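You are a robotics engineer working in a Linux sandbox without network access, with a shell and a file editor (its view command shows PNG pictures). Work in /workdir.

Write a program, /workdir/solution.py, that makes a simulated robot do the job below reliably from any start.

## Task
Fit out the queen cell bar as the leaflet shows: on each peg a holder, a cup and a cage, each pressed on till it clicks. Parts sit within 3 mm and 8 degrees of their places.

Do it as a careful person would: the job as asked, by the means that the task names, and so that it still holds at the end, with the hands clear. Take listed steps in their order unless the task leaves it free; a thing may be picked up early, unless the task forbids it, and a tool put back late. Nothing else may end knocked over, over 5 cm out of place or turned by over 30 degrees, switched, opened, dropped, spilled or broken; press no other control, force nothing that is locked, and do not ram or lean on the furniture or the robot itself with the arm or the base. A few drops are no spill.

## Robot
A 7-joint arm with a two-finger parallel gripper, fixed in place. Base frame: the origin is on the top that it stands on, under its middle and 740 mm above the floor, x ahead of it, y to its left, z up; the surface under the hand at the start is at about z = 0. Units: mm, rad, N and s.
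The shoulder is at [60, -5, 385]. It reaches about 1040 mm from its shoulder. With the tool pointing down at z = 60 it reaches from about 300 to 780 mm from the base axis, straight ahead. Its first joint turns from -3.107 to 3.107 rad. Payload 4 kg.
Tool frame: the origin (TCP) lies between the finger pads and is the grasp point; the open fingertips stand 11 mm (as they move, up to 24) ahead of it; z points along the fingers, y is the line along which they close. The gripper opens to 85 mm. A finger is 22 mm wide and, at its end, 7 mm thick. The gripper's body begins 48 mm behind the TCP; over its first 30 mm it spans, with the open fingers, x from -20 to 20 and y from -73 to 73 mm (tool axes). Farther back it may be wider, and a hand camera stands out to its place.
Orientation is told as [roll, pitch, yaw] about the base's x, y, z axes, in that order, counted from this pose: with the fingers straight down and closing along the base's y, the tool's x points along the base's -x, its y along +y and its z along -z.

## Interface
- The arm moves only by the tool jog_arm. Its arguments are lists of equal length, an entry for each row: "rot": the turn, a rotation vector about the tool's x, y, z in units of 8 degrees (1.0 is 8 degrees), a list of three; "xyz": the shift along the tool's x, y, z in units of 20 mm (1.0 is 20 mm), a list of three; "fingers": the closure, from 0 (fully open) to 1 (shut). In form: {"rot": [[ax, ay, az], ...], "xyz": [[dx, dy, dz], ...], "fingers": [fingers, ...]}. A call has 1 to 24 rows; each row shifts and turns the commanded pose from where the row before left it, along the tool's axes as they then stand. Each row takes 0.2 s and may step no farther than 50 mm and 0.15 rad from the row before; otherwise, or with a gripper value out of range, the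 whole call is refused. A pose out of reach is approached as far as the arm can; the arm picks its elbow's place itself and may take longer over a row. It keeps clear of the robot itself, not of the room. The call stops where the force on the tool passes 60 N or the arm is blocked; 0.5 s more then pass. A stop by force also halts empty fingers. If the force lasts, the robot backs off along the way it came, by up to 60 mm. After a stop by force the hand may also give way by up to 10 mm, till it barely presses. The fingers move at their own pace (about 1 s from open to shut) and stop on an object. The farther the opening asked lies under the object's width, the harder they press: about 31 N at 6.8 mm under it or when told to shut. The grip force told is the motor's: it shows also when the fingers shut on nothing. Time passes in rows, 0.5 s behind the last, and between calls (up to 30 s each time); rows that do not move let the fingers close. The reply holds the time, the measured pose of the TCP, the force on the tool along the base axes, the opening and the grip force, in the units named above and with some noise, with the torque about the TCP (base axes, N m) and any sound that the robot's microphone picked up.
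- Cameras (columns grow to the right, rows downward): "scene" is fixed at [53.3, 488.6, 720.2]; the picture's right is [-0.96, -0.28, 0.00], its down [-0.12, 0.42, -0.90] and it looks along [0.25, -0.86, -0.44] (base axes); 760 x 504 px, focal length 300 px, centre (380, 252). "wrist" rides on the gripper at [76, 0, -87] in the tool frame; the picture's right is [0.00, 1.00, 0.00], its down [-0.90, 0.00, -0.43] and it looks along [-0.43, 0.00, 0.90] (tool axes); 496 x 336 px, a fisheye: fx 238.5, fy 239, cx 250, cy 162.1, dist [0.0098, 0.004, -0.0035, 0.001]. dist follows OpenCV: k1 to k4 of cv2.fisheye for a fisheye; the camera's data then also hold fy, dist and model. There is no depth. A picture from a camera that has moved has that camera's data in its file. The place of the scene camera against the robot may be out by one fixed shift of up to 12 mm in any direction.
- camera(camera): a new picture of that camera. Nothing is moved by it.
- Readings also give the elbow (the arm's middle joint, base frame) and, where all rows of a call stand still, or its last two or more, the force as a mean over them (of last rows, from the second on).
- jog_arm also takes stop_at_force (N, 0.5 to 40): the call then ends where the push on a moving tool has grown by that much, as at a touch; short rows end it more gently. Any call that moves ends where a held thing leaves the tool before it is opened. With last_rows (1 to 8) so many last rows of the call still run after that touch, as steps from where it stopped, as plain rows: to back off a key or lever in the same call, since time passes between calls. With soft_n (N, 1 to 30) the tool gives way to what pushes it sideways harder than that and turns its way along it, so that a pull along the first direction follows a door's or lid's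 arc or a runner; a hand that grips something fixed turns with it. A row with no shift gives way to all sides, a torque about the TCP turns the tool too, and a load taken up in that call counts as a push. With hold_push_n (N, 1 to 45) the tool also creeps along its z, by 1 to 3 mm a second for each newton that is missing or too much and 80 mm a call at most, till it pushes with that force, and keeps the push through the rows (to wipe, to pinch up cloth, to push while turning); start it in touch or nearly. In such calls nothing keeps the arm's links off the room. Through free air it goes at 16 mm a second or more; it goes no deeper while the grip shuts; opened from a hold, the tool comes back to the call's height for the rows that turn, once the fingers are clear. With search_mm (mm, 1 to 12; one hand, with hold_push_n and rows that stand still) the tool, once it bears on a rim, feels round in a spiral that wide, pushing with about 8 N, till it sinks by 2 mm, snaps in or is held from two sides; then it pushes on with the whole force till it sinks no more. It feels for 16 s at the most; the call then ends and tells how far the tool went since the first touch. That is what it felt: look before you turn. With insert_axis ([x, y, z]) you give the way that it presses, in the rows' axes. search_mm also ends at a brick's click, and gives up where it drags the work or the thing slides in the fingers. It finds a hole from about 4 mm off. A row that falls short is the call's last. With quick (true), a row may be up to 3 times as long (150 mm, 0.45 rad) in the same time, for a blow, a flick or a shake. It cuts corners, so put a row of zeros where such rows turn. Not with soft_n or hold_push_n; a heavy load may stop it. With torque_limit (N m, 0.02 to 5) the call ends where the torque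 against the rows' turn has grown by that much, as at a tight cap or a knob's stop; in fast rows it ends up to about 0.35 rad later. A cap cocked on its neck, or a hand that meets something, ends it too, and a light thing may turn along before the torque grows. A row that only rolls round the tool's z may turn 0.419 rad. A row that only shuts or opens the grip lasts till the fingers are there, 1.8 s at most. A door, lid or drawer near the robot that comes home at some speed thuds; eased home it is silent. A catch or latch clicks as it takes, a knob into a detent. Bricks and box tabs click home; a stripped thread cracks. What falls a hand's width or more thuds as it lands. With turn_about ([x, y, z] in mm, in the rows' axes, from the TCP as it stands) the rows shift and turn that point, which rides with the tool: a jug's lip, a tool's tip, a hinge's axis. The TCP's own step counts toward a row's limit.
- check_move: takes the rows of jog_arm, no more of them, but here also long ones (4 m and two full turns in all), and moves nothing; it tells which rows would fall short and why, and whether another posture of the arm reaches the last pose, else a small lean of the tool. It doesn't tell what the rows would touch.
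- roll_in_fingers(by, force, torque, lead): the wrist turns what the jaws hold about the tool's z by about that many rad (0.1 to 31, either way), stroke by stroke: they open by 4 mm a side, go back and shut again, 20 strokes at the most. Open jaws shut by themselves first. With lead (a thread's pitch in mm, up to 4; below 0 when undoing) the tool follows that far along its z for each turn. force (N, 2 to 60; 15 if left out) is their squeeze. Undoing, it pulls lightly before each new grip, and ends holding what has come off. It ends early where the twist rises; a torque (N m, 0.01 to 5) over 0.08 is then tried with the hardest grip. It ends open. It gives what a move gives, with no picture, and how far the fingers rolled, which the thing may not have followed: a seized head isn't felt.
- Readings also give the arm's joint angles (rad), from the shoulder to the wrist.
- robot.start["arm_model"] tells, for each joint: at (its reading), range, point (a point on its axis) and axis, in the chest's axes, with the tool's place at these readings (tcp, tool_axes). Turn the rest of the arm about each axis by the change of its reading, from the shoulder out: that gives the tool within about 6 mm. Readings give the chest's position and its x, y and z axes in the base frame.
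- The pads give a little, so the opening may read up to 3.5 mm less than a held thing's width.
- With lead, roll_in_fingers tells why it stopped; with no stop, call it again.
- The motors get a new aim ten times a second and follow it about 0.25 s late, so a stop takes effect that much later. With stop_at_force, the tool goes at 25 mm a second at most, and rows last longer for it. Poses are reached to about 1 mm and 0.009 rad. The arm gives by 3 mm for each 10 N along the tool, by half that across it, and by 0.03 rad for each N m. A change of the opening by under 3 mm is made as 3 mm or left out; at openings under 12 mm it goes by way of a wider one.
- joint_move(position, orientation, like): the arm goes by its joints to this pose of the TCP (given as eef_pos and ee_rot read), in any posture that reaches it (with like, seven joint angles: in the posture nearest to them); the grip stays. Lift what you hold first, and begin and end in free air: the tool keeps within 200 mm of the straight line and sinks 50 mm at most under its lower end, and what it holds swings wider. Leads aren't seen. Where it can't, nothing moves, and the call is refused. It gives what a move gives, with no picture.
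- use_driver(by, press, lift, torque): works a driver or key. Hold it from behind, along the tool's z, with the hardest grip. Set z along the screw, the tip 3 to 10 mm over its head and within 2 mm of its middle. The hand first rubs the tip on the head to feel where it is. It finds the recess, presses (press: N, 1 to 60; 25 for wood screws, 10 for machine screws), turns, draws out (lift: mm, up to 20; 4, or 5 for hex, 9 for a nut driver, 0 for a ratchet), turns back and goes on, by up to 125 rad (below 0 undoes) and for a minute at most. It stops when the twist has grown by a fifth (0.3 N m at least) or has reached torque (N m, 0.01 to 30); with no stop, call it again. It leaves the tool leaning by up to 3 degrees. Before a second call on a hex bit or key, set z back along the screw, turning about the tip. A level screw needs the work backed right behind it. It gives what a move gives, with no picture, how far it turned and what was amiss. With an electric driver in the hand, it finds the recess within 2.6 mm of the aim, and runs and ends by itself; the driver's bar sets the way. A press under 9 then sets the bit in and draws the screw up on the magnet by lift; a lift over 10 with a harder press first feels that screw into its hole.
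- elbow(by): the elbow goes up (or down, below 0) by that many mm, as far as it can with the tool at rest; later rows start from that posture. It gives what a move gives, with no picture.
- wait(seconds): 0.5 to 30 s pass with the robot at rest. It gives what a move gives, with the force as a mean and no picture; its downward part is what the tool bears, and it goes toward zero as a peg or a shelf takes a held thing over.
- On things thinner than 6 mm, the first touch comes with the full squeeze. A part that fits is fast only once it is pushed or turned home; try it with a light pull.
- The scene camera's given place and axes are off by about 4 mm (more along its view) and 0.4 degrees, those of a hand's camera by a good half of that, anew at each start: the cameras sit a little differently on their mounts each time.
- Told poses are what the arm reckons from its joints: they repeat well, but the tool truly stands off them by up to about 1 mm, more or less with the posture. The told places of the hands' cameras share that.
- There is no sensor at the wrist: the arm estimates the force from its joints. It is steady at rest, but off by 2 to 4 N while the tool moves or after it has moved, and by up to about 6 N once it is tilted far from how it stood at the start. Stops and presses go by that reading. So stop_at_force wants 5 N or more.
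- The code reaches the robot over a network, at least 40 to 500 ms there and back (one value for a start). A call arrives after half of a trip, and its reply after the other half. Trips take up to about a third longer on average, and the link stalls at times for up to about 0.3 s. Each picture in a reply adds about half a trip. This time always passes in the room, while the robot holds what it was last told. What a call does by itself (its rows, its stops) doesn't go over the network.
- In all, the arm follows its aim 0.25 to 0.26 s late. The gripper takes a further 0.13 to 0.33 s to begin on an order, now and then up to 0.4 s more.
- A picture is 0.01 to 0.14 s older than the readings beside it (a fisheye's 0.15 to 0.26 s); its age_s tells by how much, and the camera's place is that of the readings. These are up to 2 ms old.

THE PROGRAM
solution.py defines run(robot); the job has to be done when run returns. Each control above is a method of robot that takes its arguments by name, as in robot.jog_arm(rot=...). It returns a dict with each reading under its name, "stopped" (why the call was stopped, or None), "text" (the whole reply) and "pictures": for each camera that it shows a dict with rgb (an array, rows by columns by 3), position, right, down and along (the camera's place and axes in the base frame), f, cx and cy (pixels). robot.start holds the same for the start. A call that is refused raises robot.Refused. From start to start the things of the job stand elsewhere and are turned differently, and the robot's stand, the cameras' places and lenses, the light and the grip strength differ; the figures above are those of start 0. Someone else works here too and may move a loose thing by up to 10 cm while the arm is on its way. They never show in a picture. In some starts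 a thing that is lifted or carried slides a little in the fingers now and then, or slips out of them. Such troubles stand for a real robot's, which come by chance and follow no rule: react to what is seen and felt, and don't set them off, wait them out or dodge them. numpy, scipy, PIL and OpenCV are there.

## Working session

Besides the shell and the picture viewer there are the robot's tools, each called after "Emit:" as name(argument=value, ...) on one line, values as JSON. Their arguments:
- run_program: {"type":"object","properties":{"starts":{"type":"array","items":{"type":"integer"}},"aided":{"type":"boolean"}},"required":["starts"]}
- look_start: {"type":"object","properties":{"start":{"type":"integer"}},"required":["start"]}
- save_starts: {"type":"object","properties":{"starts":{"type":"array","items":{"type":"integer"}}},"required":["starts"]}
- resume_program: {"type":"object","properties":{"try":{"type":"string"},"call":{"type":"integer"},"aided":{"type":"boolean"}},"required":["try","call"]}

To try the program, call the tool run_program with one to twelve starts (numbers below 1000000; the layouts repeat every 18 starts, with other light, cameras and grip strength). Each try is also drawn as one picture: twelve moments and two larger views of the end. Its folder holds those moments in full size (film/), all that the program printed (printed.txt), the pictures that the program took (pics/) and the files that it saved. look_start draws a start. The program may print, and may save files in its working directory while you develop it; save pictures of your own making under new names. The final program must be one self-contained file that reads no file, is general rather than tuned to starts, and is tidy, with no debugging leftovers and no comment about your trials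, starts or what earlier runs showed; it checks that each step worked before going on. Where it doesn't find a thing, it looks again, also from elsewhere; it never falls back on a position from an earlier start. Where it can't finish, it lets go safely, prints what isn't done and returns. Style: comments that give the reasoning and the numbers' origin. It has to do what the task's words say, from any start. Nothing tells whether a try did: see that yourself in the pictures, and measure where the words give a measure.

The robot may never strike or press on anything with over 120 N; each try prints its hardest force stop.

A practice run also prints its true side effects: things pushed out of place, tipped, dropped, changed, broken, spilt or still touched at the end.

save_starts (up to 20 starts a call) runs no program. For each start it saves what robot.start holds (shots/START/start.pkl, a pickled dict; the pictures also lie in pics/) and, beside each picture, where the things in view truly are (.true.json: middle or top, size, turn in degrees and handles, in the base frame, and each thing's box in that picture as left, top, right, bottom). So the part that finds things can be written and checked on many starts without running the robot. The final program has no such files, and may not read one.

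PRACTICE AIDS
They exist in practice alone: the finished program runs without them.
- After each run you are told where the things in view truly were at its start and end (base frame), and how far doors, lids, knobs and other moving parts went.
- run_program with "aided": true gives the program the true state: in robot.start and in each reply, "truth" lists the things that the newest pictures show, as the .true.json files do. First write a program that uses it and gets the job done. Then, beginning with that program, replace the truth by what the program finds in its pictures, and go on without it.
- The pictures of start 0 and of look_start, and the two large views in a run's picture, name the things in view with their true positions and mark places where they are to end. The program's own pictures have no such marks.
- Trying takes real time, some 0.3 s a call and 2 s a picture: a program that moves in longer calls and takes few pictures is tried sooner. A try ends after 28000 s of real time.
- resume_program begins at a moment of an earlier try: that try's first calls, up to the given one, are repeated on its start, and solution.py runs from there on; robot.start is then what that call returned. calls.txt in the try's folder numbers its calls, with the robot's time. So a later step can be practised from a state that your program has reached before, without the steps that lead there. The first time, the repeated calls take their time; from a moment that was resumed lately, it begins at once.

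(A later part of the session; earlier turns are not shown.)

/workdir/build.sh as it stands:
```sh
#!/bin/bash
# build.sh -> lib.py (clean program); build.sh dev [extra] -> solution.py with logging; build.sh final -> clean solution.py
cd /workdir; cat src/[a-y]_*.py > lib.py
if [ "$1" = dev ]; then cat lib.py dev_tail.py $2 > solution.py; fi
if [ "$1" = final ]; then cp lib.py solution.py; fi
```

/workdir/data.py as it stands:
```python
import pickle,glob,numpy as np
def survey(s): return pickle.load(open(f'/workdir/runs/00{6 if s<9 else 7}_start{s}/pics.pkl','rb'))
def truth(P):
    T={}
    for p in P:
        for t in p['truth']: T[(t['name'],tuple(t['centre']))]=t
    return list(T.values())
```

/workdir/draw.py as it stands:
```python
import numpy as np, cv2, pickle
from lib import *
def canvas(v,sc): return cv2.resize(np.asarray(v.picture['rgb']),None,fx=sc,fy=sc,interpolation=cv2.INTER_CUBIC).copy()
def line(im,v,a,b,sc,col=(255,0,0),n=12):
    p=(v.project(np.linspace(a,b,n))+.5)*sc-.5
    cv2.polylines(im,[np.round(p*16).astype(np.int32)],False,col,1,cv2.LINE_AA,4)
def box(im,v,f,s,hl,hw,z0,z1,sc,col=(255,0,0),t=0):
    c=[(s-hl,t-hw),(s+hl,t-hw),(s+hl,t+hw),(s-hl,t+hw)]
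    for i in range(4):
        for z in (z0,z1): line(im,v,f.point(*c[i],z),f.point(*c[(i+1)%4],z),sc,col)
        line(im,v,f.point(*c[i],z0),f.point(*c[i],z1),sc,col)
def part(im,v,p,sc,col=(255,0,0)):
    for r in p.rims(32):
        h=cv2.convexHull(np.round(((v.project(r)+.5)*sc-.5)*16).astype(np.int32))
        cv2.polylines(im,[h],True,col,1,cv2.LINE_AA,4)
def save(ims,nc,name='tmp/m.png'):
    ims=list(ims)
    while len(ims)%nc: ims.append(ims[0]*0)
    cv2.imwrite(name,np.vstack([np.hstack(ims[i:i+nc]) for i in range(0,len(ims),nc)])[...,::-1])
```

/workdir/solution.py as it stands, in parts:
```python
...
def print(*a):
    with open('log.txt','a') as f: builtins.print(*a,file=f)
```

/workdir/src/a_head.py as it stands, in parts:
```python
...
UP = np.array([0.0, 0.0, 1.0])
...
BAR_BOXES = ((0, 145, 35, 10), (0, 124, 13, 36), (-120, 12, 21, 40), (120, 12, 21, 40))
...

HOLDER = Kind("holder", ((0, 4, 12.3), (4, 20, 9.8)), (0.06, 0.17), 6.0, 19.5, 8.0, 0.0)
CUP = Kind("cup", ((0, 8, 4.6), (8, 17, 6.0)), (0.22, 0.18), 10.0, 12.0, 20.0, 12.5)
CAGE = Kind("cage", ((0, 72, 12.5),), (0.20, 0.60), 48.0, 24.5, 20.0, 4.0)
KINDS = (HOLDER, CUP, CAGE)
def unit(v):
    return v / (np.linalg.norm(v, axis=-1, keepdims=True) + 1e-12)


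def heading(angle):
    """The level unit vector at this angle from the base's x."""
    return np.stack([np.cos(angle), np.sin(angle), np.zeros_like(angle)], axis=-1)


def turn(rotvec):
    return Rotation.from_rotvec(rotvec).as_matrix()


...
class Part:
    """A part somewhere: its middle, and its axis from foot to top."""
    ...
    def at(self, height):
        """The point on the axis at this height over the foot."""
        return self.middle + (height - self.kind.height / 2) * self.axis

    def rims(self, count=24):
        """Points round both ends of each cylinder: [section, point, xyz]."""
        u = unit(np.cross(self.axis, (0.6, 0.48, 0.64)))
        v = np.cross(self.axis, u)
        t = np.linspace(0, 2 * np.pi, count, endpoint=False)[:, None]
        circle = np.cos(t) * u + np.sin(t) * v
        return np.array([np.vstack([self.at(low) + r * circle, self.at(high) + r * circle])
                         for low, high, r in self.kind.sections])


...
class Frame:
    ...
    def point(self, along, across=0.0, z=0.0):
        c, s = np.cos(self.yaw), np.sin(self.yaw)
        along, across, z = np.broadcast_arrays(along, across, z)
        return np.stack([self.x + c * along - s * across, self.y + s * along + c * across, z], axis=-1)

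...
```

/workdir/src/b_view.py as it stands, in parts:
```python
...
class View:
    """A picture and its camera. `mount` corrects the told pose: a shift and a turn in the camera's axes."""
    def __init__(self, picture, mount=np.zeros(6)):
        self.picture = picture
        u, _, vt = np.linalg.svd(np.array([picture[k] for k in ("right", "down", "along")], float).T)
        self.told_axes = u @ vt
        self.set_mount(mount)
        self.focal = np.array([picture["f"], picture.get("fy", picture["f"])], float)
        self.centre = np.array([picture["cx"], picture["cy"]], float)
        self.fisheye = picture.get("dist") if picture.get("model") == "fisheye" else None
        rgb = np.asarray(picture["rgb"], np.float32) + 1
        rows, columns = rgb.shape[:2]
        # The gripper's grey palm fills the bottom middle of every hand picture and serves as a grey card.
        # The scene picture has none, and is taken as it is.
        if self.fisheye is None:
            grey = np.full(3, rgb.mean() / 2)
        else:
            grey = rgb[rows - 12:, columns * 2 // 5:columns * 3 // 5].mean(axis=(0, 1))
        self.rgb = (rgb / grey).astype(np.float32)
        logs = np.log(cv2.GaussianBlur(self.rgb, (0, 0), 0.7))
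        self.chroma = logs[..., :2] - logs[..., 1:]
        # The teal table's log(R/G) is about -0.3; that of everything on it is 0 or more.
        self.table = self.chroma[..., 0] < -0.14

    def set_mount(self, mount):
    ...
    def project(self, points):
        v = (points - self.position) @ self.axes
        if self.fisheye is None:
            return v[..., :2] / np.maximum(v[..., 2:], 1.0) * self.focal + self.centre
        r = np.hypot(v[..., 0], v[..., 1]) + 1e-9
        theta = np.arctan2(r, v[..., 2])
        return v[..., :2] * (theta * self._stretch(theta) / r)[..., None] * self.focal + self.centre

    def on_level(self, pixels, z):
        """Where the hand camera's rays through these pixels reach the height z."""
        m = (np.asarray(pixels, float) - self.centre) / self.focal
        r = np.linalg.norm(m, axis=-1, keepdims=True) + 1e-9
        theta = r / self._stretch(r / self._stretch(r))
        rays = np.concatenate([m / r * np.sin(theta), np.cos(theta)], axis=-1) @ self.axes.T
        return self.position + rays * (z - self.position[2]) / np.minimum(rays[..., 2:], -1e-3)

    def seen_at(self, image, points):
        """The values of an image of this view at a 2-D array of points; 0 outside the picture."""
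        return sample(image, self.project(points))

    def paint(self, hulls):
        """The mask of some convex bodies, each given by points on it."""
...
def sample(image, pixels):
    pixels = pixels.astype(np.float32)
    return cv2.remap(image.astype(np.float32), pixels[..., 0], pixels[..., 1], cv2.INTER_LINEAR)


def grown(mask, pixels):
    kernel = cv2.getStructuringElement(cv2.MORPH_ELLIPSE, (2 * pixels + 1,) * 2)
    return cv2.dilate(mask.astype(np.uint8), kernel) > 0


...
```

View /workdir/tmp/m.png

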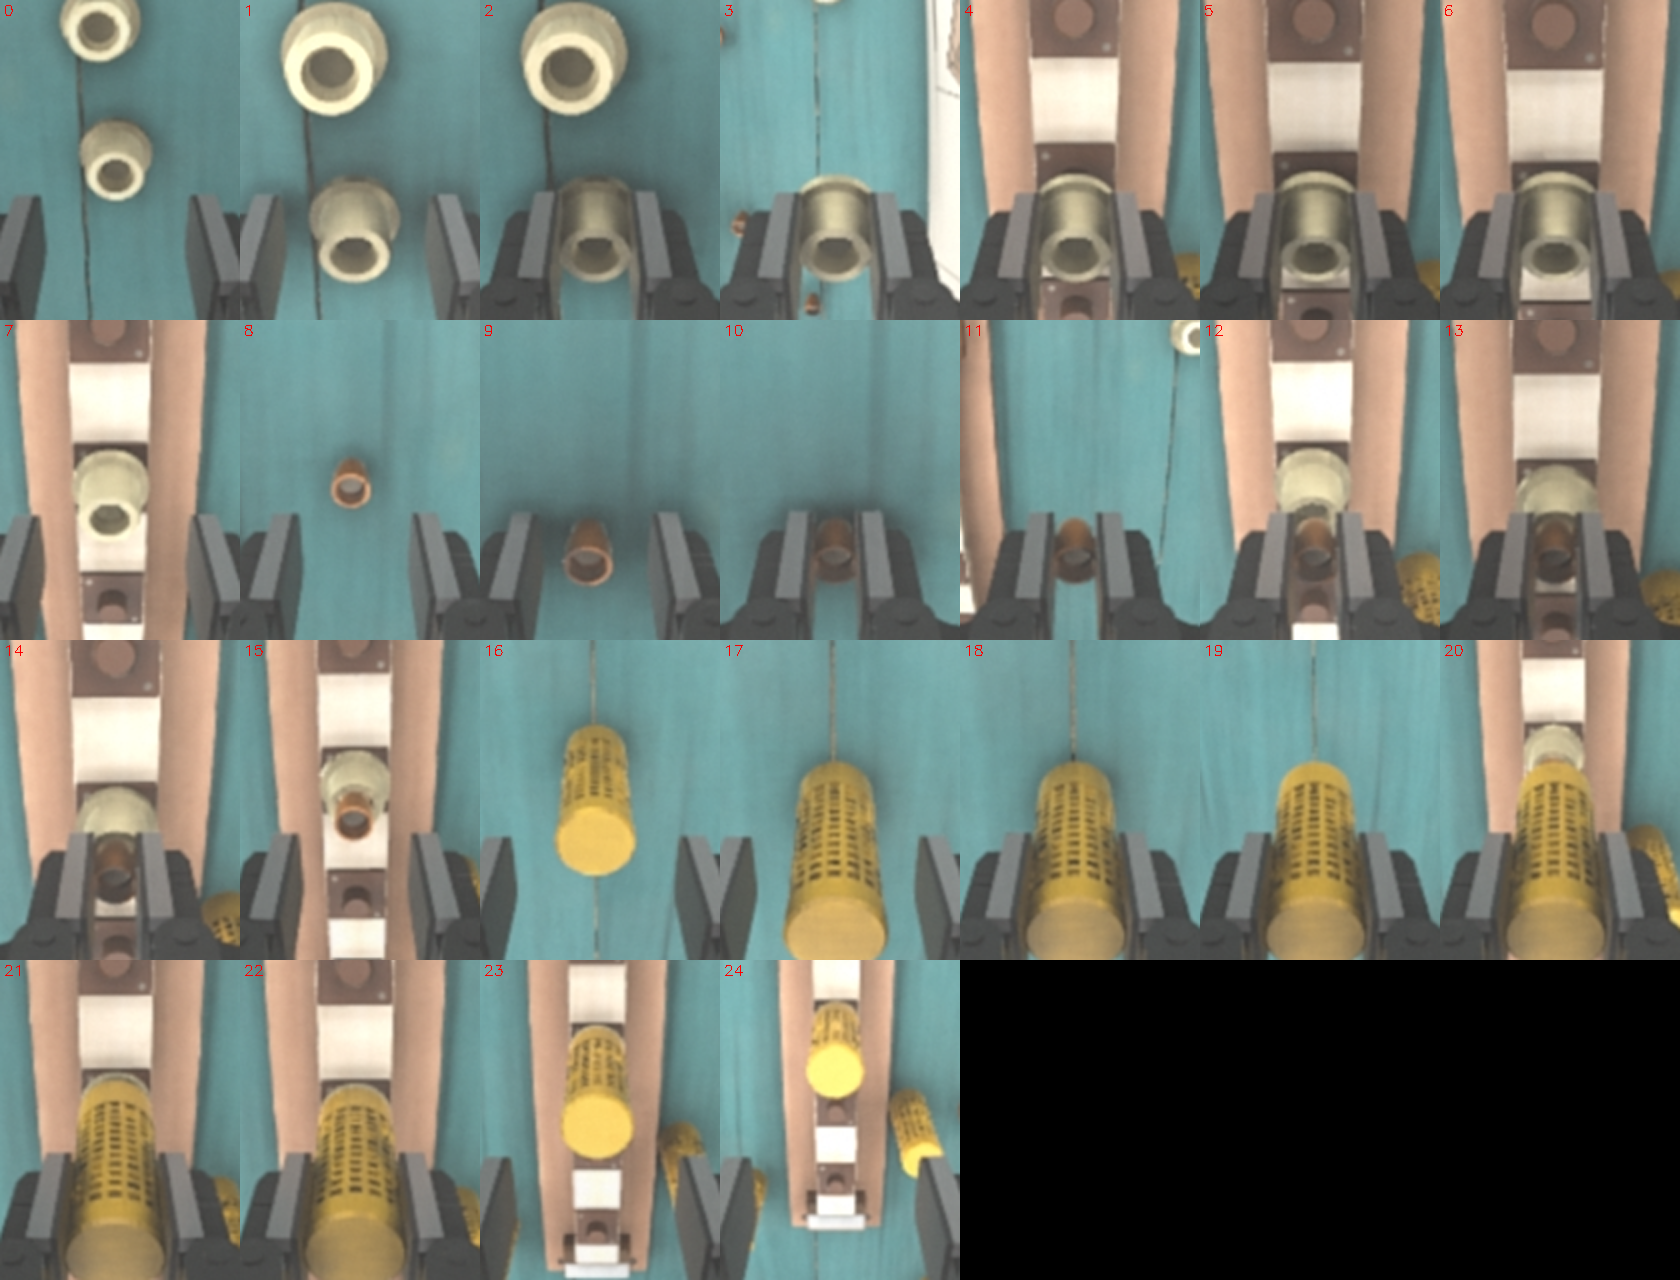

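```bash
cd /workdir && cat > src/d_parts.py <<'E'


# --------------------------------------------------------------------------------------------- the parts

def outline(kind, middles, axes, eye, count=12):
    """Points on the outline that parts show to an eye, and the outward directions there: [part, point, xyz].

    For each direction across the line of sight it is the point of the rims that lies farthest that way.
    """
    middles, axes = middles[:, None], axes[:, None]
    ray = unit(middles - eye)
    side = unit(np.cross(axes, ray))
    t = (np.arange(count)[:, None] + 0.5) * 2 * np.pi / count
    outward = np.cos(t) * side + np.sin(t) * np.cross(ray, side)
    axial = np.sum(outward * axes, axis=-1, keepdims=True)
    heights, radii = np.array([(h - kind.height / 2, r) for *ends, r in kind.sections for h in ends]).T
    rim = np.argmax(axial * heights + np.sqrt(1 - axial ** 2) * radii, axis=-1)[..., None]
    return middles + heights[rim] * axes + radii[rim] * unit(outward - axial * axes), outward


class Scan:
    """What a view tells about loose parts: where it shows bare table, and where small things of each colour."""

    def __init__(self, view, known_bodies):
        self.view = view
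        stuff = ~view.table & ~grown(view.paint(known_bodies), 1)
        # Whatever is 45 mm wide both ways, even at the height of a cage's top, is no part.
        width = round(45 * view.focal[0] / max(view.position[2] - CAGE.height, 100))
        self.bulky = cv2.morphologyEx(stuff.astype(np.uint8), cv2.MORPH_OPEN, np.ones((width | 1,) * 2)) > 0
        warmth, yellowness = view.chroma[..., 0], view.chroma[..., 1]
        yellow = (yellowness > 0.3) & (warmth > 0.02)
        colours = {HOLDER: ~yellow & (warmth < 0.14) & (yellowness > 0.06),
                   CUP: ~yellow & (warmth > 0.6 * yellowness - 0.02) & (yellowness > 0.03),
                   CAGE: yellow}
        self.masks = {kind: (stuff & ~self.bulky & colour).astype(np.float32) for kind, colour in colours.items()}
        self.table = view.table.astype(np.float32)

    def evidence(self, kind, middles, axes):
        """For each supposed part: 1 if it is seen whole, 0 if it is hidden, -1 if table shows in its place."""
        view = self.view
        points, outward = outline(kind, middles, axes, view.position)
        points, outward = (np.hstack([v, (v + np.roll(v, 1, axis=1)) / 2]) for v in (points, outward))
        pixel = np.linalg.norm(middles - view.position, axis=1)[:, None, None] / view.focal[0]
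        inside = view.project(points - np.minimum(1 + 1.5 * pixel, 0.6 * kind.radius) * outward)
        outside = view.project(points + (1 + 1.5 * pixel) * outward)
        filled = sample(self.masks[kind], inside).mean(axis=1)
        return filled * sample(self.table, outside).mean(axis=1) ** 2 - sample(self.table, inside).mean(axis=1)

    def shows(self, part):
        return self.evidence(part.kind, part.middle[None], part.axis[None])[0]


def resting_poses(kind):
    """The ways a part can rest on the table, as (height of its middle, axes). Lying, it is on its two
    widest rims."""
    return [(kind.height / 2, np.array([UP, -UP])),
            (kind.radius, heading(np.radians(np.arange(0, 360, 15))))]


def find_parts(scans):
    """All the loose parts that these scans agree on, the surest first."""
    found = []
    for kind in KINDS:
        for level, axes in resting_poses(kind):
            spots = np.vstack([s.view.on_level(np.argwhere(s.masks[kind])[:, ::-1], level) for s in scans])
            spots[:, :2] = np.round(spots[:, :2] / 2) * 2
            spots = np.unique(spots[np.hypot(spots[:, 0], spots[:, 1]) < 1000], axis=0)
            votes = sum(s.view.seen_at(s.masks[kind] - 2 * s.table, spots) for s in scans)
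            spots = spots[votes > 1.5]
            for axis in axes if len(spots) else ():
                score = sum(s.evidence(kind, spots, axis[None]) for s in scans)
                found += [(score[i], Part(kind, spots[i], axis)) for i in np.flatnonzero(score > 0.3)]
    parts = []
    for score, part in sorted(found, key=lambda f: -f[0]):
        if all(part.gap_to(other) > -5 for other in parts):
            part.score = score
            parts.append(part)
    return parts
E
cat > src/f_hand.py <<'E'


# ---------------------------------------------------------------------------------------------- the hand

def fingertip(opening):
    """How far the fingertips stand ahead of the TCP; they swing forward as they shut."""
    return float(np.interp(opening, (26, 43, 65, 85), (24, 22.5, 18, 11)))


def hand_boxes(opening):
    """The hand as boxes in the tool frame: x from, x to, |y| from, |y| to, front z. All are open at the back."""
    half, tip = opening / 2, fingertip(opening)
    return np.array([(-11, 11, half, half + 8, tip),            # pads
                     (-11, 11, half, half + 15, tip - 22),      # fingers
                     (-20, 20, half, half + 33, tip - 38),      # their links
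                     (-20, 20, 0, 73, -48),                     # knuckles
                     (-47, 47, 0, 47, -70),                     # body and wrist
                     (47, 113, 0, 30, -70),                     # camera
                     (47, 88, 0, 50, -140)])                    # the wrist's housing


def box_corners(xs, ys, zs):
    return np.stack(np.meshgrid(xs, ys, zs), axis=-1).reshape(-1, 3).astype(float)


def finger_bodies(position, axes, opening):
    """What the hand camera sees of the hand, as convex bodies in the base frame."""
    return [position + box_corners((x0, x1), (side * y0, side * y1), (front, max(front - 45, -80))) @ axes.T
            for x0, x1, y0, y1, front in hand_boxes(opening)[:4] for side in (-1, 1)]


def bar_bodies(bar):
    """The bar as convex bodies, short enough to keep straight edges in a fisheye picture."""
    bodies = []
    for middle, length, width, height in BAR_BOXES:
        cuts = np.linspace(middle - length, middle + length, 2 + length // 15)
        bodies += [bar.point(*box_corners(ends, (-width, width), (0, height)).T) for ends in zip(cuts, cuts[1:])]
    return bodies
E
python - <<'E'
s=open('/workdir/src/a_head.py').read()
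s=s.replace('''    def rims(self, count=24):''','''    def gap_to(self, other):
        """The level distance between two parts, each taken as wide as its widest rim."""
        cores = [np.linspace(p.at(min(p.kind.radius, p.kind.height / 2)),
                             p.at(max(p.kind.height - p.kind.radius, p.kind.height / 2)), 5)[:, :2]
                 for p in (self, other)]
        return np.linalg.norm(cores[0][:, None] - cores[1], axis=-1).min() - self.kind.radius - other.kind.radius

    def rims(self, count=24):''')
open('/workdir/src/a_head.py','w').write(s)
s=open('/workdir/src/b_view.py').read()
s=s.replace('''    pixels = pixels.astype(np.float32)
    return cv2.remap(image.astype(np.float32), pixels[..., 0], pixels[..., 1], cv2.INTER_LINEAR)
''','''    """An image's values at any array of pixels. OpenCV wants them in rows of limited length."""
    count = pixels.size // 2
    rows = np.zeros((count // 1024 + 1, 1024, 2), np.float32)
    rows.reshape(-1, 2)[:count] = pixels.reshape(-1, 2)
    values = cv2.remap(np.asarray(image, np.float32), rows, None, cv2.INTER_LINEAR)
    return values.reshape(-1, *image.shape[2:])[:count].reshape(pixels.shape[:-1] + image.shape[2:])
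''').replace("at a 2-D array of points","at points in space")
open('/workdir/src/b_view.py','w').write(s)
E
./build.sh; cat > t_det.py <<'E'
from draw import *
from data import *
import time,sys
cal=pickle.load(open('cal.pkl','rb'))
K={'cup holder':HOLDER,'cell cup':CUP,'roller cage':CAGE}
def scans(s,idx=range(1,12)):
    P=survey(s); bar,m=cal[s]
    return [Scan(View(P[i],m),bar_bodies(bar)+finger_bodies(*P[i]['tcp'],P[i]['opening'])) for i in idx],[t for t in truth(P) if t['name'] in K]
if __name__=='__main__':
  for s in eval(sys.argv[1]):
    t0=time.time(); S,T=scans(s); parts=find_parts(S); out=[];hit=0
    for p in parts:
        d,t=min(((np.linalg.norm(p.middle[:2]-t['centre'][:2]),t) for t in T),key=lambda x:x[0])
        ok=d<6 and K[t['name']] is p.kind; hit+=ok
        out.append(f"{p.kind.name[:2]}{p.score:.1f}"+('' if p.axis[2]>.9 else 'V' if p.axis[2]<-.9 else 'L')+(f"/{d:.0f}" if ok else f" FALSE{p.middle[:2].round()}"))
    print(s,hit,len(T),f'{time.time()-t0:.0f}s',' '.join(out))
E
python - <<'E'
from t_det import *
S,T=scans(1,(1,4,5,6,10,11))
ims=[]
for s in S:
    im=canvas(s.view,1)//2
    im[s.bulky]+=np.uint8([60,0,60]); im[s.view.table]=(0,90,90)
    for k,c in zip(KINDS,[(255,255,255),(255,0,0),(255,255,0)]): im[s.masks[k]>0]=c
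    ims.append(im)
save(ims,3)
E
timeout 500 python t_det.py 'range(2)'
```

```text
0 13 12 24s cu7.5/1 cu7.4/1 ho6.3/1 ca6.2/1 cu5.4/1 ho5.0/3 ca4.6/1 ho4.6/2 cu4.3/1 ho2.9/1 ca2.7/1 ca2.5/1 cu0.7V FALSE[372. -80.] ho0.6L FALSE[500. 412.] cu0.5V/6 cu0.5L FALSE[ 122. -200.] cu0.5L FALSE[ 134. -194.] ho0.5L FALSE[472. 412.] ho0.5L FALSE[534. 414.] cu0.4L FALSE[ 922. -208.] ho0.4L FALSE[414. 412.] ho0.4L FALSE[392. 412.] ho0.4L FALSE[366. 412.] cu0.4L FALSE[ 908. -208.] ho0.4L FALSE[278. 412.] ho0.3V FALSE[442. 414.] ho0.3V FALSE[-128.  390.] cu0.3L FALSE[ 288. -180.] ho0.3L FALSE[256. 412.] ho0.3L FALSE[334. 412.] ho0.3L FALSE[222. 412.]
1 13 12 23s cu6.6/1 ho6.5/1 ca6.5/1 ho6.3/1 cu6.2/1 ho5.8/2 ca5.5/0 cu4.7/2 ho4.3/2 ca3.9/1 cu3.2/1 cu1.4V FALSE[ 312. -102.] ca1.2/2 cu0.8V/6 cu0.7L FALSE[ 130. -244.] cu0.6L FALSE[ 104. -256.] cu0.5L FALSE[ 116. -250.] ho0.5L FALSE[514. 362.] ho0.5L FALSE[486. 360.] ho0.4L FALSE[534. 362.] cu0.4L FALSE[ 922. -258.] ho0.4L FALSE[420. 360.] ho0.4L FALSE[390. 360.] cu0.4L FALSE[ 940. -270.] cu0.3L FALSE[ 934. -260.] ho0.3L FALSE[218. 362.] ho0.3L FALSE[360. 362.] ho0.3L FALSE[254. 364.] cu0.3L FALSE[ 910. -258.] ho0.3L FALSE[446. 360.]
```

View /workdir/tmp/m.png

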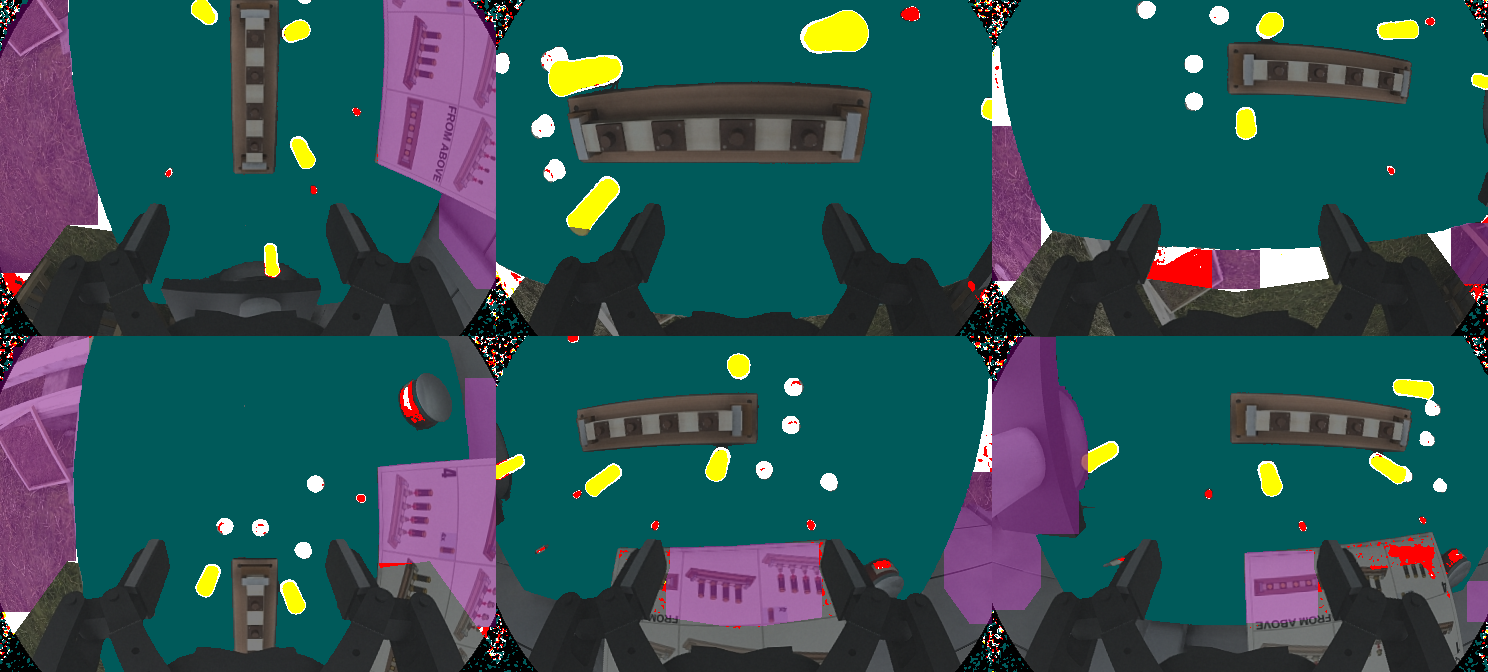

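```bash
cd /workdir && python - <<'E'
s=open('/workdir/src/d_parts.py').read()
i=s.index('class Scan:')
s=s[:i]+'''class Scan:
    """What a view tells about loose parts. `known_bodies` (the hand, the bar) hide what lies behind them."""

    def __init__(self, view, known_bodies):
        self.view = view
        self.table = view.table.astype(np.float32)
        self.stuff = view.lit & ~view.table & ~grown(view.paint(known_bodies), 1)
        warmth, yellowness = view.chroma[..., 0], view.chroma[..., 1]
        yellow = (yellowness > 0.3) & (warmth > 0.02)
        dull = ~grown(yellow, 2)
        colours = {HOLDER: dull & (warmth < 0.14) & (yellowness > 0.06),
                   CUP: dull & (warmth > 0.6 * yellowness - 0.02) & (yellowness > 0.03),
                   CAGE: yellow}
        self.masks = {kind: (self.stuff & colour).astype(np.float32) for kind, colour in colours.items()}

    def blobs(self, kind):
        """The middles of the patches that have about a kind's colour and size, and table round much of them."""
        _, labels, stats, middles = cv2.connectedComponentsWithStats(self.masks[kind].astype(np.uint8))
        distance = np.linalg.norm(self.view.on_level(middles, kind.height / 2) - self.view.position, axis=1)
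        size = stats[:, cv2.CC_STAT_AREA] * (distance / self.view.focal[0]) ** 2 / (2 * kind.radius * kind.height)
        patches = ((i, grown(labels == i, 3)) for i in np.flatnonzero((size > 0.25) & (size < 2.5)))
        return middles[[i for i, patch in patches if self.table[grown(patch, 2) & ~patch].mean() > 0.45]]

    def evidence(self, kind, middles, axes):
        """For each supposed part: 1 if it is seen whole, 0 if it is hidden, -1 if table shows in its place."""
        view = self.view
        points, outward = outline(kind, middles, axes, view.position)
        points, outward = (np.hstack([v, (v + np.roll(v, 1, axis=1)) / 2]) for v in (points, outward))
        blur = 1 + 1.5 * np.linalg.norm(middles - view.position, axis=1)[:, None, None] / view.focal[0]
        inside = view.project(points - np.minimum(blur, 0.6 * kind.radius) * outward)
        outside = view.project(points + blur * outward)
        filled = sample(self.masks[kind], inside).mean(axis=1)
        return filled ** 2 * sample(self.table, outside).mean(axis=1) ** 2 - sample(self.table, inside).mean(axis=1)

    def shows(self, part):
        return self.evidence(part.kind, part.middle[None], part.axis[None])[0]


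def resting_poses(kind):
    """The ways a part can rest on the table, as (height of its middle, axes)."""
    return [(kind.height / 2, np.array([UP, -UP])), (kind.radius, heading(np.radians(np.arange(0, 360, 15))))]


def find_parts(scans):
    """All the loose parts that these scans agree on, the surest first."""
    found = []
    nearby = box_corners(np.arange(-4, 5, 2), np.arange(-4, 5, 2), 0)
    for kind in KINDS:
        blobs = [scan.blobs(kind) for scan in scans]
        for level, axes in resting_poses(kind):
            spots = np.vstack([scan.view.on_level(pixels, level) for scan, pixels in zip(scans, blobs)])
            spots = np.unique((np.round(spots / 2) * (2, 2, 0) + nearby[:, None]).reshape(-1, 3), axis=0) + level * UP
            spots = spots[sum(s.view.seen_at(s.masks[kind] - 2 * s.table, spots) for s in scans) > 0.5]
            for axis in axes if len(spots) else ():
                score = sum(scan.evidence(kind, spots, axis[None]) for scan in scans)
                found += [(score[i], Part(kind, spots[i], axis)) for i in np.flatnonzero(score > 0.3)]
    parts = []
    for score, part in sorted(found, key=lambda f: -f[0]):
        if all(np.linalg.norm(part.middle - other.middle) > 80 or part.gap_to(other) > -3 for other in parts):
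            part.score = score
            parts.append(part)
    return parts
'''
open('/workdir/src/d_parts.py','w').write(s)
s=open('/workdir/src/b_view.py').read()
s=s.replace('''        # The teal table's log(R/G) is about -0.3; that of everything on it is 0 or more.
        self.table = self.chroma[..., 0] < -0.14
''','''        self.lit = ~grown(cv2.blur(self.rgb[..., 1], (5, 5)) < 0.4, 3)     # all but the fisheye's black corners
        # The teal table's log(R/G) is about -0.3; that of everything on it is 0 or more.
        self.table = self.lit & (self.chroma[..., 0] < -0.12)
''')
open('/workdir/src/b_view.py','w').write(s)
E
./build.sh; export OMP_NUM_THREADS=1; (python t_det.py 'range(9)' > tmp/a.txt & python t_det.py 'range(9,18)' > tmp/b.txt; wait; cat tmp/a.txt tmp/b.txt)
```

```text
0 12 12 2s cu7.6/1 cu7.3/1 ca5.9/1 ho5.9/1 ho5.0/3 cu4.9/1 ho4.4/2 cu4.0/1 ca3.5/1 ho3.0/1 ca2.1/1 ca1.5/1 cu0.5L FALSE[ 130. -196.] cu0.4L FALSE[ 920. -208.] cu0.3L FALSE[ 116. -202.]
1 12 12 1s ho6.5/1 cu6.5/1 ho6.2/1 ca5.9/2 cu5.8/1 ho5.7/2 ca5.1/0 cu4.4/2 ca4.0/1 ho3.9/2 cu3.0/1 ca1.4/2 cu0.5L FALSE[ 124. -248.]
2 12 12 2s cu8.8/1 cu7.5/1 ho6.4/1 ho5.9/1 ho5.8/1 cu5.7/0 cu5.1/0 ca4.6/0 ca4.4/1 ho3.9/0 ca2.9/1 ca1.0/1 cu0.5L FALSE[  82. -294.] cu0.3L FALSE[  68. -302.]
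3 12 12 2s cu8.3/1 ho7.6/1 ca6.4/1 cu6.4/1 cu6.3/1 cu6.2/1 ho5.9/2 ho5.9/1 ca5.8/0 ho5.4/1 ca5.0/1 ca4.3/1
4 12 12 2s ho8.7/2 cu8.0/1 ca7.2/2 ho6.3/3 cu6.1/1 ho5.9/1 ho5.0/2 ca4.7/1 cu4.7/2 ca4.3/3 cu4.0/2 ca2.9/4 cu0.5L FALSE[ 920. -258.]
5 12 12 1s ho6.4/1 cu6.3/1 ca6.3/1 ho5.9/1 cu5.8/1 cu5.7/1 ca5.6/1 ho4.9/1 ca4.0/1 cu3.9/1 ho3.0/0 ca2.9/1 cu0.4L FALSE[ 132. -144.] cu0.4L FALSE[ 118. -152.] cu0.3L FALSE[ 922. -158.]
6 12 12 2s ho8.6/0 cu8.1/2 cu7.2/1 ho6.9/1 cu6.2/1 ca5.7/1 ho4.0/0 ca3.8/1 cu3.7/1 ca3.2/1 ho2.3/2 ca2.2/1 cu0.8L FALSE[ 284. -206.] cu0.4L FALSE[  82. -196.] ho0.3L FALSE[ 880. -216.]
7 12 12 1s ho8.4/0 ho6.7/1 cu6.5/1 ho5.6/0 cu5.5/2 cu4.8/2 ho4.7/1 cu4.4/2 ca2.9/1 ca2.9/1 ca2.2/1 ca1.5/1 cu0.4L FALSE[ 128. -248.]
8 12 12 2s cu7.1/1 ho7.1/1 ho6.7/2 ca5.8/1 ho5.7/1 ca5.3/1 cu4.5/1 ho4.4L/5 cu3.5/2 ca3.1/1 cu2.8/1 ca2.8/1 ho0.5L FALSE[ 362. -220.] ho0.3L FALSE[ 930. -268.]
9 12 12 2s cu7.0/1 cu6.4/1 ca6.0/1 ho5.4/2 ca5.1/1 ho4.9/1 ho4.9/2 ca4.2/1 ho3.3/1 cu3.1/1 ca2.3/2 cu2.1/2 cu0.5L FALSE[ 124. -150.] ho0.3L FALSE[ 924. -164.]
10 12 12 2s cu8.8/1 ca7.2/0 ho6.8/1 ho6.8/1 cu6.4/0 cu5.7/0 ho5.0/3 ca3.6/0 cu3.5/2 ca3.1/1 ca3.1/0 ho2.9/1 cu0.4L FALSE[ 928. -258.]
11 12 12 1s cu7.9/2 ho7.8/1 ho6.4/1 cu6.3/1 ho5.8/1 ho4.8/2 cu4.7/1 cu4.6/1 ca4.3/1 ca4.1/1 ca2.7/0 ca1.5/1 cu0.5L FALSE[  74. -250.] cu0.3L FALSE[  60. -254.] cu0.3L FALSE[ 876. -260.]
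12 12 12 2s ho8.5/0 cu8.1/1 cu7.5/1 ca4.8/1 ho4.1/1 cu4.1/1 ho3.9/1 ho3.8/1 cu3.6/1 ca3.5/1 ca2.8/1 ca0.7/3 ho0.7L FALSE[ 300. -120.] cu0.5L FALSE[192.  58.] cu0.4L FALSE[868. 432.]
13 12 12 1s cu7.8/1 cu7.5/1 ho6.5/0 cu6.3/1 ho6.2/0 ho5.3/0 ho5.3/1 ca5.3/0 ca4.7/1 ca3.2/0 cu3.1/0 ca1.5/1 cu0.4L FALSE[  80. -148.]
14 12 12 1s cu7.1/4 ho6.8/1 ho6.6/1 cu6.0/1 ca5.7/1 cu4.9/2 cu4.9/2 ca4.6/1 ho4.5/1 ho3.9/3 ca2.8/0 ca2.7/1 cu0.5L FALSE[ 128. -146.] cu0.4L FALSE[ 114. -150.]
15 12 12 2s ho8.7/0 cu8.7/1 cu8.3/1 ca7.4/1 ho6.3/1 ho6.3/1 ho5.5/1 cu4.2/2 ca3.0/2 ca3.0/1 ca3.0/1 cu2.9/4 cu0.5L FALSE[ 298. -190.]
16 12 12 2s cu8.9/1 cu7.4/1 ho7.4/1 ca6.8/1 ho6.4/1 ho6.4/1 ho5.9/1 ca5.2/0 ca4.4/2 ca4.1/1 cu3.9/1 cu2.7/1 cu0.7V FALSE[648. -98.] cu0.6L FALSE[  82. -194.] cu0.3L FALSE[  66. -202.]
17 12 12 2s cu8.7/1 cu7.9V/0 ho6.8/2 ho6.6/2 cu6.2/2 ca5.1/1 ho4.8/2 cu4.6/1 ho4.5/1 ca2.7/1 ca1.8/3 ca1.3/4 cu0.6L FALSE[ 132. -146.] ho0.4L FALSE[ 934. -166.]
```

```bash
cd /workdir && python - <<'E'
from t_det import *
P=pickle.load(open('runs/005_start0/pics.pkl','rb')); bar,m=cal[0]
ims=[]
for i,k,c in ((0,HOLDER,(620,-90)),(1,HOLDER,(620,-90)),(1,HOLDER,(573,-95)),(8,CUP,(590,-23)),(9,CUP,(590,-23)),(16,CAGE,(580,245)),(17,CAGE,(580,245))):
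    v=View(P[i],m); p=Part(k,np.r_[c,k.height/2],UP); sc=6 if k is HOLDER else 10 if k is CUP else 3
    im=canvas(v,sc); u,w=(v.project(p.middle)*sc).astype(int); raw=im.copy(); part(im,v,p,sc)
    ims.append(im[w-200:w+200,u-190:u+190])
S,T=scans(1,(9,))
v=S[0].view
for p in find_parts(S)[:9]:
    sc=10 if p.kind is not CAGE else 4;im=cv2.copyMakeBorder(canvas(v,sc),0,200,0,200,0); u,w=(v.project(p.middle)*sc).astype(int)
    if min(u,w)>200: ims.append(im[w-200:w+200,u-190:u+190])
save(ims[:12],4)
E
```

```text
(no output)
```

View /workdir/tmp/m.png

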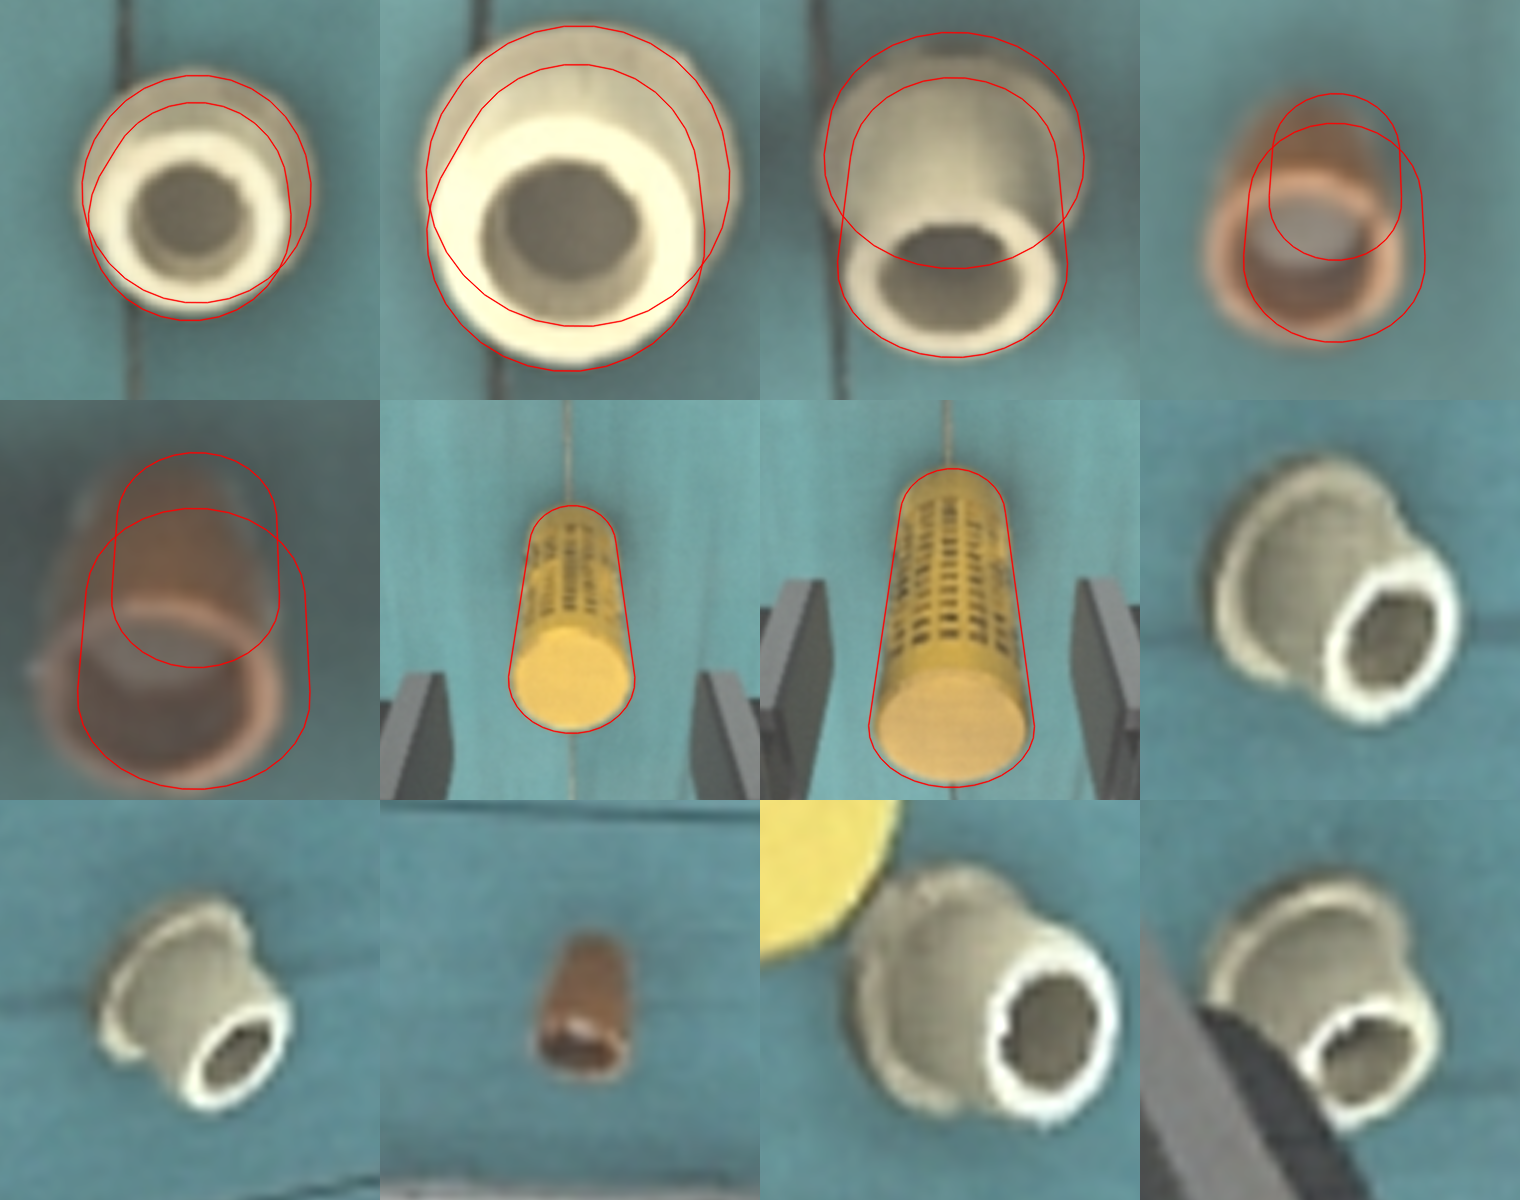

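```bash
cd /workdir && cat >> src/d_parts.py <<'E'


def outline_misses(scan, part):
    """Where table lies behind a part's outline: points of it, the outward directions, and how far the edge in
    the picture lies outside them. Red less green is used, as blur mixes it evenly between part and table."""
    view = scan.view
    (points,), (outward,) = outline(part.kind, part.middle[None], part.axis[None], view.position, 32)
    reach = 3.5 * np.linalg.norm(points - view.position, axis=1) / view.focal[0]
    pixels = view.project(points + np.linspace(-1, 1, 15)[:, None, None] * reach[:, None] * outward)
    profile = sample(view.rgb[..., 0] - view.rgb[..., 1], pixels)
    inner, outer = profile[:3].mean(axis=0), profile[-3:].mean(axis=0)
    share = np.clip((profile - outer) / np.maximum(inner - outer, 1e-3), 0, 1).mean(axis=0)
    clear = (sample(scan.table, pixels[-1]) > 0.5) & (sample(scan.table, pixels[0]) < 0.5) & (inner > outer + 0.1)
    return points[clear], outward[clear], ((2 * share - 1) * reach)[clear]


def refined(scans, part, reach):
    """The part, moved by up to `reach` along the table to where its outline fits these scans best."""
    ticks = np.arange(-reach, reach + 0.1)
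    spots = part.middle + box_corners(ticks, ticks, 0)
    score = sum(scan.evidence(part.kind, spots, part.axis[None]) for scan in scans)
    part = Part(part.kind, spots[score >= score.max() - 0.02].mean(axis=0), part.axis)
    for _ in range(4):
        points, outward, misses = map(np.concatenate, zip(*(outline_misses(scan, part) for scan in scans)))
        # Unknown: a level shift, a turn about the vertical, and a swelling that takes up the blur's bias.
        slopes = np.column_stack([outward[:, :2], np.cross(points - part.middle, outward)[:, 2] / 10, misses ** 0])
        weighted = slopes.T / np.hypot(0.5, misses)
        dx, dy, twist, _ = np.linalg.solve(weighted @ slopes + np.diag([0.2, 0.2, 1, 4]), weighted @ misses)
        part = Part(part.kind, part.middle + (dx, dy, 0), turn(twist / 10 * UP) @ part.axis)
    return part
E
sed -i 's/((0, 4, 12.3), (4, 20, 9.8))/((0, 4, 12.8), (4, 20, 9.5))/; s/((0, 72, 12.5),)/((0, 72, 12.1),)/' src/a_head.py; ./build.sh
cat > t_dim.py <<'E'
from t_det import *
import collections
np.set_printoptions(precision=2,suppress=True,linewidth=200)
M=collections.defaultdict(list);E=collections.defaultdict(list)
for s in range(18):
    S,T=scans(s)
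    for t in T:
        k=K[t['name']]; p0=Part(k,np.r_[t['centre'][:2],k.height/2],UP)
        p=refined(S,p0,3); E[k.name].append(p.middle[:2]-p0.middle[:2])
        for sc in S:
            d=np.linalg.norm(p.middle-sc.view.position)
            if d<280 and sc.shows(p)>.7:
                E[k.name+'1'].append(refined([sc],p0,4).middle[:2]-p0.middle[:2])
                for q,o,m in zip(*outline_misses(sc,p)): M[k.name,round(q[2]),round(abs(o[2])*3)].append(m)
for k in sorted(M): print(k,len(M[k]),np.median(M[k]).round(2))
for k in E: print(k,len(E[k]),np.mean(E[k],0),np.std(E[k],0),np.abs(E[k]).max(0))
E
python t_dim.py
```

```text
('cage', 0, 0) 88 0.33
('cage', 0, 1) 254 0.26
('cage', 0, 2) 170 0.13
('cage', 72, 0) 80 0.06
('cage', 72, 1) 245 -0.02
('cage', 72, 2) 170 -0.03
('cup', 0, 1) 592 -0.22
('cup', 0, 2) 306 -0.2
('cup', 8, 0) 281 0.22
('cup', 8, 1) 19 -0.04
('cup', 17, 0) 279 0.64
('cup', 17, 1) 609 0.44
('cup', 17, 2) 306 0.34
('holder', 0, 0) 262 0.19
('holder', 0, 1) 581 -0.13
('holder', 0, 2) 316 -0.28
('holder', 4, 0) 261 0.32
('holder', 4, 1) 110 0.34
('holder', 20, 1) 471 -0.15
('holder', 20, 2) 318 -0.07
holder 72 [-0.02  0.08] [0.84 0.79] [2.15 2.13]
cup 72 [-0.07  0.  ] [1.01 0.87] [2.94 2.45]
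cup1 75 [-0.16  0.12] [1.17 1.06] [3.42 2.93]
cage 72 [0.28 0.2 ] [0.77 0.7 ] [2.47 1.87]
holder1 73 [0.11 0.07] [0.76 0.75] [2.73 1.68]
cage1 32 [0.39 0.1 ] [0.87 0.7 ] [2.39 1.74]
```

```bash
cd /workdir && sed -i 's/((0, 8, 4.6), (8, 17, 6.0))/((0, 8, 4.4), (8, 17, 6.3))/; s/((0, 72, 12.1),)/((0, 72, 12.2),)/' src/a_head.py; ./build.sh; python - <<'E'
from t_det import *
np.set_printoptions(precision=1,suppress=True,linewidth=200)
for s in (0,4,14):
    S,T=scans(s); print(s,cal[s][0],cal[s][1][:3],cal[s][1][3:]*1000)
    for t in T:
        k=K[t['name']]; p0=Part(k,np.r_[t['centre'][:2],k.height/2],UP)
        print(k.name,p0.middle[:2],' '.join(f"{i+1}:{'%.1f,%.1f'%tuple(refined([sc],p0,5).middle[:2]-p0.middle[:2])}" for i,sc in enumerate(S) if sc.shows(p0)>.4))
E
```

```text
0 Frame(x=np.float64(499.9592015291247), y=np.float64(64.8950177105247), yaw=np.float64(0.00102949340143478)) [ 1.4 -0.4  0.2] [-0.6  2.1  4.6]
holder [733.  55.] 3:1.1,1.1 4:0.8,0.5 5:0.0,0.9 6:0.4,1.5 9:0.1,0.7 10:-0.7,0.4 11:-0.8,1.1
cup [457. -27.] 1:-0.6,1.2 2:-0.1,0.7 3:0.4,1.0 4:-0.6,0.2 5:-0.7,0.5 8:-0.7,0.1 10:-1.9,-0.5 11:-0.2,0.6
cage [580. 245.] 1:0.1,1.3
holder [573. -95.] 1:-0.2,1.9 7:-0.4,1.1 8:-0.4,1.5 9:-0.5,1.1 10:-1.1,1.1 11:-1.4,1.5
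cup [337. 168.] 1:-1.4,2.4 2:-0.2,1.7 3:0.8,1.3 9:-1.1,0.5 10:-1.3,0.3 11:-0.7,0.6
cage [277. -24.] 1:0.4,0.6 2:1.0,0.2 5:1.1,-0.1 9:0.9,0.1 10:0.6,-0.3 11:0.5,0.4
holder [ 753. -161.] 6:0.4,1.1 10:-0.6,0.1 11:-0.6,0.5
cup [591. -21.] 1:0.1,0.6 3:1.5,0.7 4:0.5,0.1 5:-0.1,0.1 6:-1.3,0.2 7:-0.4,-0.2 9:-0.2,-0.4 10:-0.9,-0.7 11:-0.2,0.2
cage [393. 130.] 1:-0.7,1.3 2:-0.4,0.7 9:0.4,0.2 10:0.0,-0.5
holder [620. -90.] 1:0.4,1.6 7:0.1,0.8 9:0.0,0.5 10:-0.3,0.3 11:-0.3,0.8
cup [377. -75.] 1:-0.0,1.4 2:-0.1,0.2 8:-0.4,-0.4 10:-2.1,-0.1 11:-1.0,-0.4
cage [457.  15.] 1:-0.1,0.7 5:0.6,0.1 11:-0.0,0.4
4 Frame(x=np.float64(501.10134599047507), y=np.float64(15.885717858912454), yaw=np.float64(0.0007981104563267737)) [-0.6  0.4  1.8] [-1.4  2.  -0.5]
holder [ 627. -116.] 1:1.3,1.6 7:1.1,1.7 10:1.0,1.7 11:1.6,1.6
cage [308.  39.] 1:2.0,0.5 2:2.0,0.6 3:1.6,0.9 4:2.4,-0.3 5:2.0,0.2 10:3.5,0.1 11:1.5,0.5
holder [544. -70.] 1:1.0,1.6 3:0.2,2.8 4:0.7,1.6 5:1.1,1.7 7:1.0,1.5 8:1.0,1.7 9:0.7,1.4 10:0.9,1.7 11:0.8,1.8
cup [336. -99.] 1:0.4,0.9 2:0.7,0.8 4:0.6,0.7 5:0.1,0.8 10:0.7,0.8 11:0.9,0.7
cage [521. 101.] 1:1.6,0.5 4:1.4,0.1 5:1.4,0.2 8:1.4,-0.3 10:1.7,-0.2
holder [690.  79.] 3:0.4,2.0 4:1.6,1.0 5:1.0,0.9 6:2.2,0.7 9:1.6,1.2 10:1.1,0.7 11:1.5,1.6
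cup [608. -37.] 1:1.0,1.1 3:1.2,1.9 4:1.6,1.1 5:0.4,1.2 6:0.5,0.7 7:0.8,0.5 9:1.3,0.4 10:0.6,0.7 11:2.0,1.0
cage [ 283. -130.] 2:2.4,1.7 10:3.6,1.9
holder [717.  -7.] 3:-0.8,3.2 4:0.7,1.9 5:0.6,2.0 6:1.8,1.9 9:1.4,1.9 10:0.7,1.8 11:1.6,2.4
cup [ 526. -124.] 1:1.2,-0.1 7:0.5,-0.4 8:1.1,-0.1 9:0.4,-0.5 10:0.5,0.2 11:1.8,0.1
cage [ 470. -118.] 1:1.1,1.2 2:0.4,1.8 8:1.4,1.7 10:1.4,1.9
cup [770. -73.] 6:2.0,0.7 10:2.2,0.0
14 Frame(x=np.float64(499.8617182926354), y=np.float64(114.54203173408251), yaw=np.float64(-0.0012533902147966864)) [ 1.8 -1.5 -3.9] [ 0.7  5.3 -8.5]
holder [427. -33.] 1:0.0,1.5 2:-0.3,0.3 8:-0.3,-0.5 10:-2.0,1.1 11:-1.4,1.4
cup [790.  87.] 3:0.2,-1.2 4:0.0,-0.7 5:0.5,-0.4 6:-0.5,-0.1 9:-0.4,-0.5 10:-1.5,0.3 11:-2.7,-0.1
cage [360. 312.] 1:0.6,1.6 2:0.9,0.2 3:1.2,-0.8 5:0.8,-0.3
holder [580. 337.] 1:0.5,0.4 5:0.6,-1.2 7:0.4,-0.3 8:0.3,-1.0
cup [455. 266.] 1:-0.2,2.2 2:1.0,1.7 3:1.3,0.4 5:-0.6,0.8 7:-0.6,1.6 8:0.1,1.1
cage [313. -84.] 2:0.3,0.7 10:-2.1,0.3 11:-0.9,1.5
holder [723.  92.] 3:0.3,-1.5 4:-0.1,-1.1 5:0.4,-0.9 6:0.1,0.2 9:-0.9,-0.5 10:-1.2,0.2 11:-2.3,0.1
cup [320.  -1.] 1:-0.1,0.3 2:-0.6,-0.5 4:-1.9,-0.7 5:-1.3,-0.8 10:-4.0,-0.4 11:-1.4,0.2
cage [471. 189.] 1:0.4,1.3 2:-0.1,0.1 3:0.1,-0.3 5:0.4,-0.4 8:0.4,-0.6 9:0.5,0.2 10:-0.9,0.9 11:-1.3,0.7
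holder [791. 198.] 3:0.0,-1.0 4:-0.3,-0.8 5:0.1,-0.3 6:-0.1,1.1 9:-1.4,-0.1 10:-1.6,0.5 11:-2.5,0.2
cup [291. 180.] 1:-1.1,2.2 2:-1.4,1.8 3:-0.6,0.7 4:-2.1,1.4 5:-1.5,0.8 8:-2.3,1.1 9:-2.9,0.9 10:-4.4,1.5
cage [417.  52.] 1:0.4,0.6 2:0.2,-0.1 3:-0.3,-0.7 4:0.1,-0.5 5:0.2,-0.7 10:-1.4,0.3 11:-1.5,0.4
```

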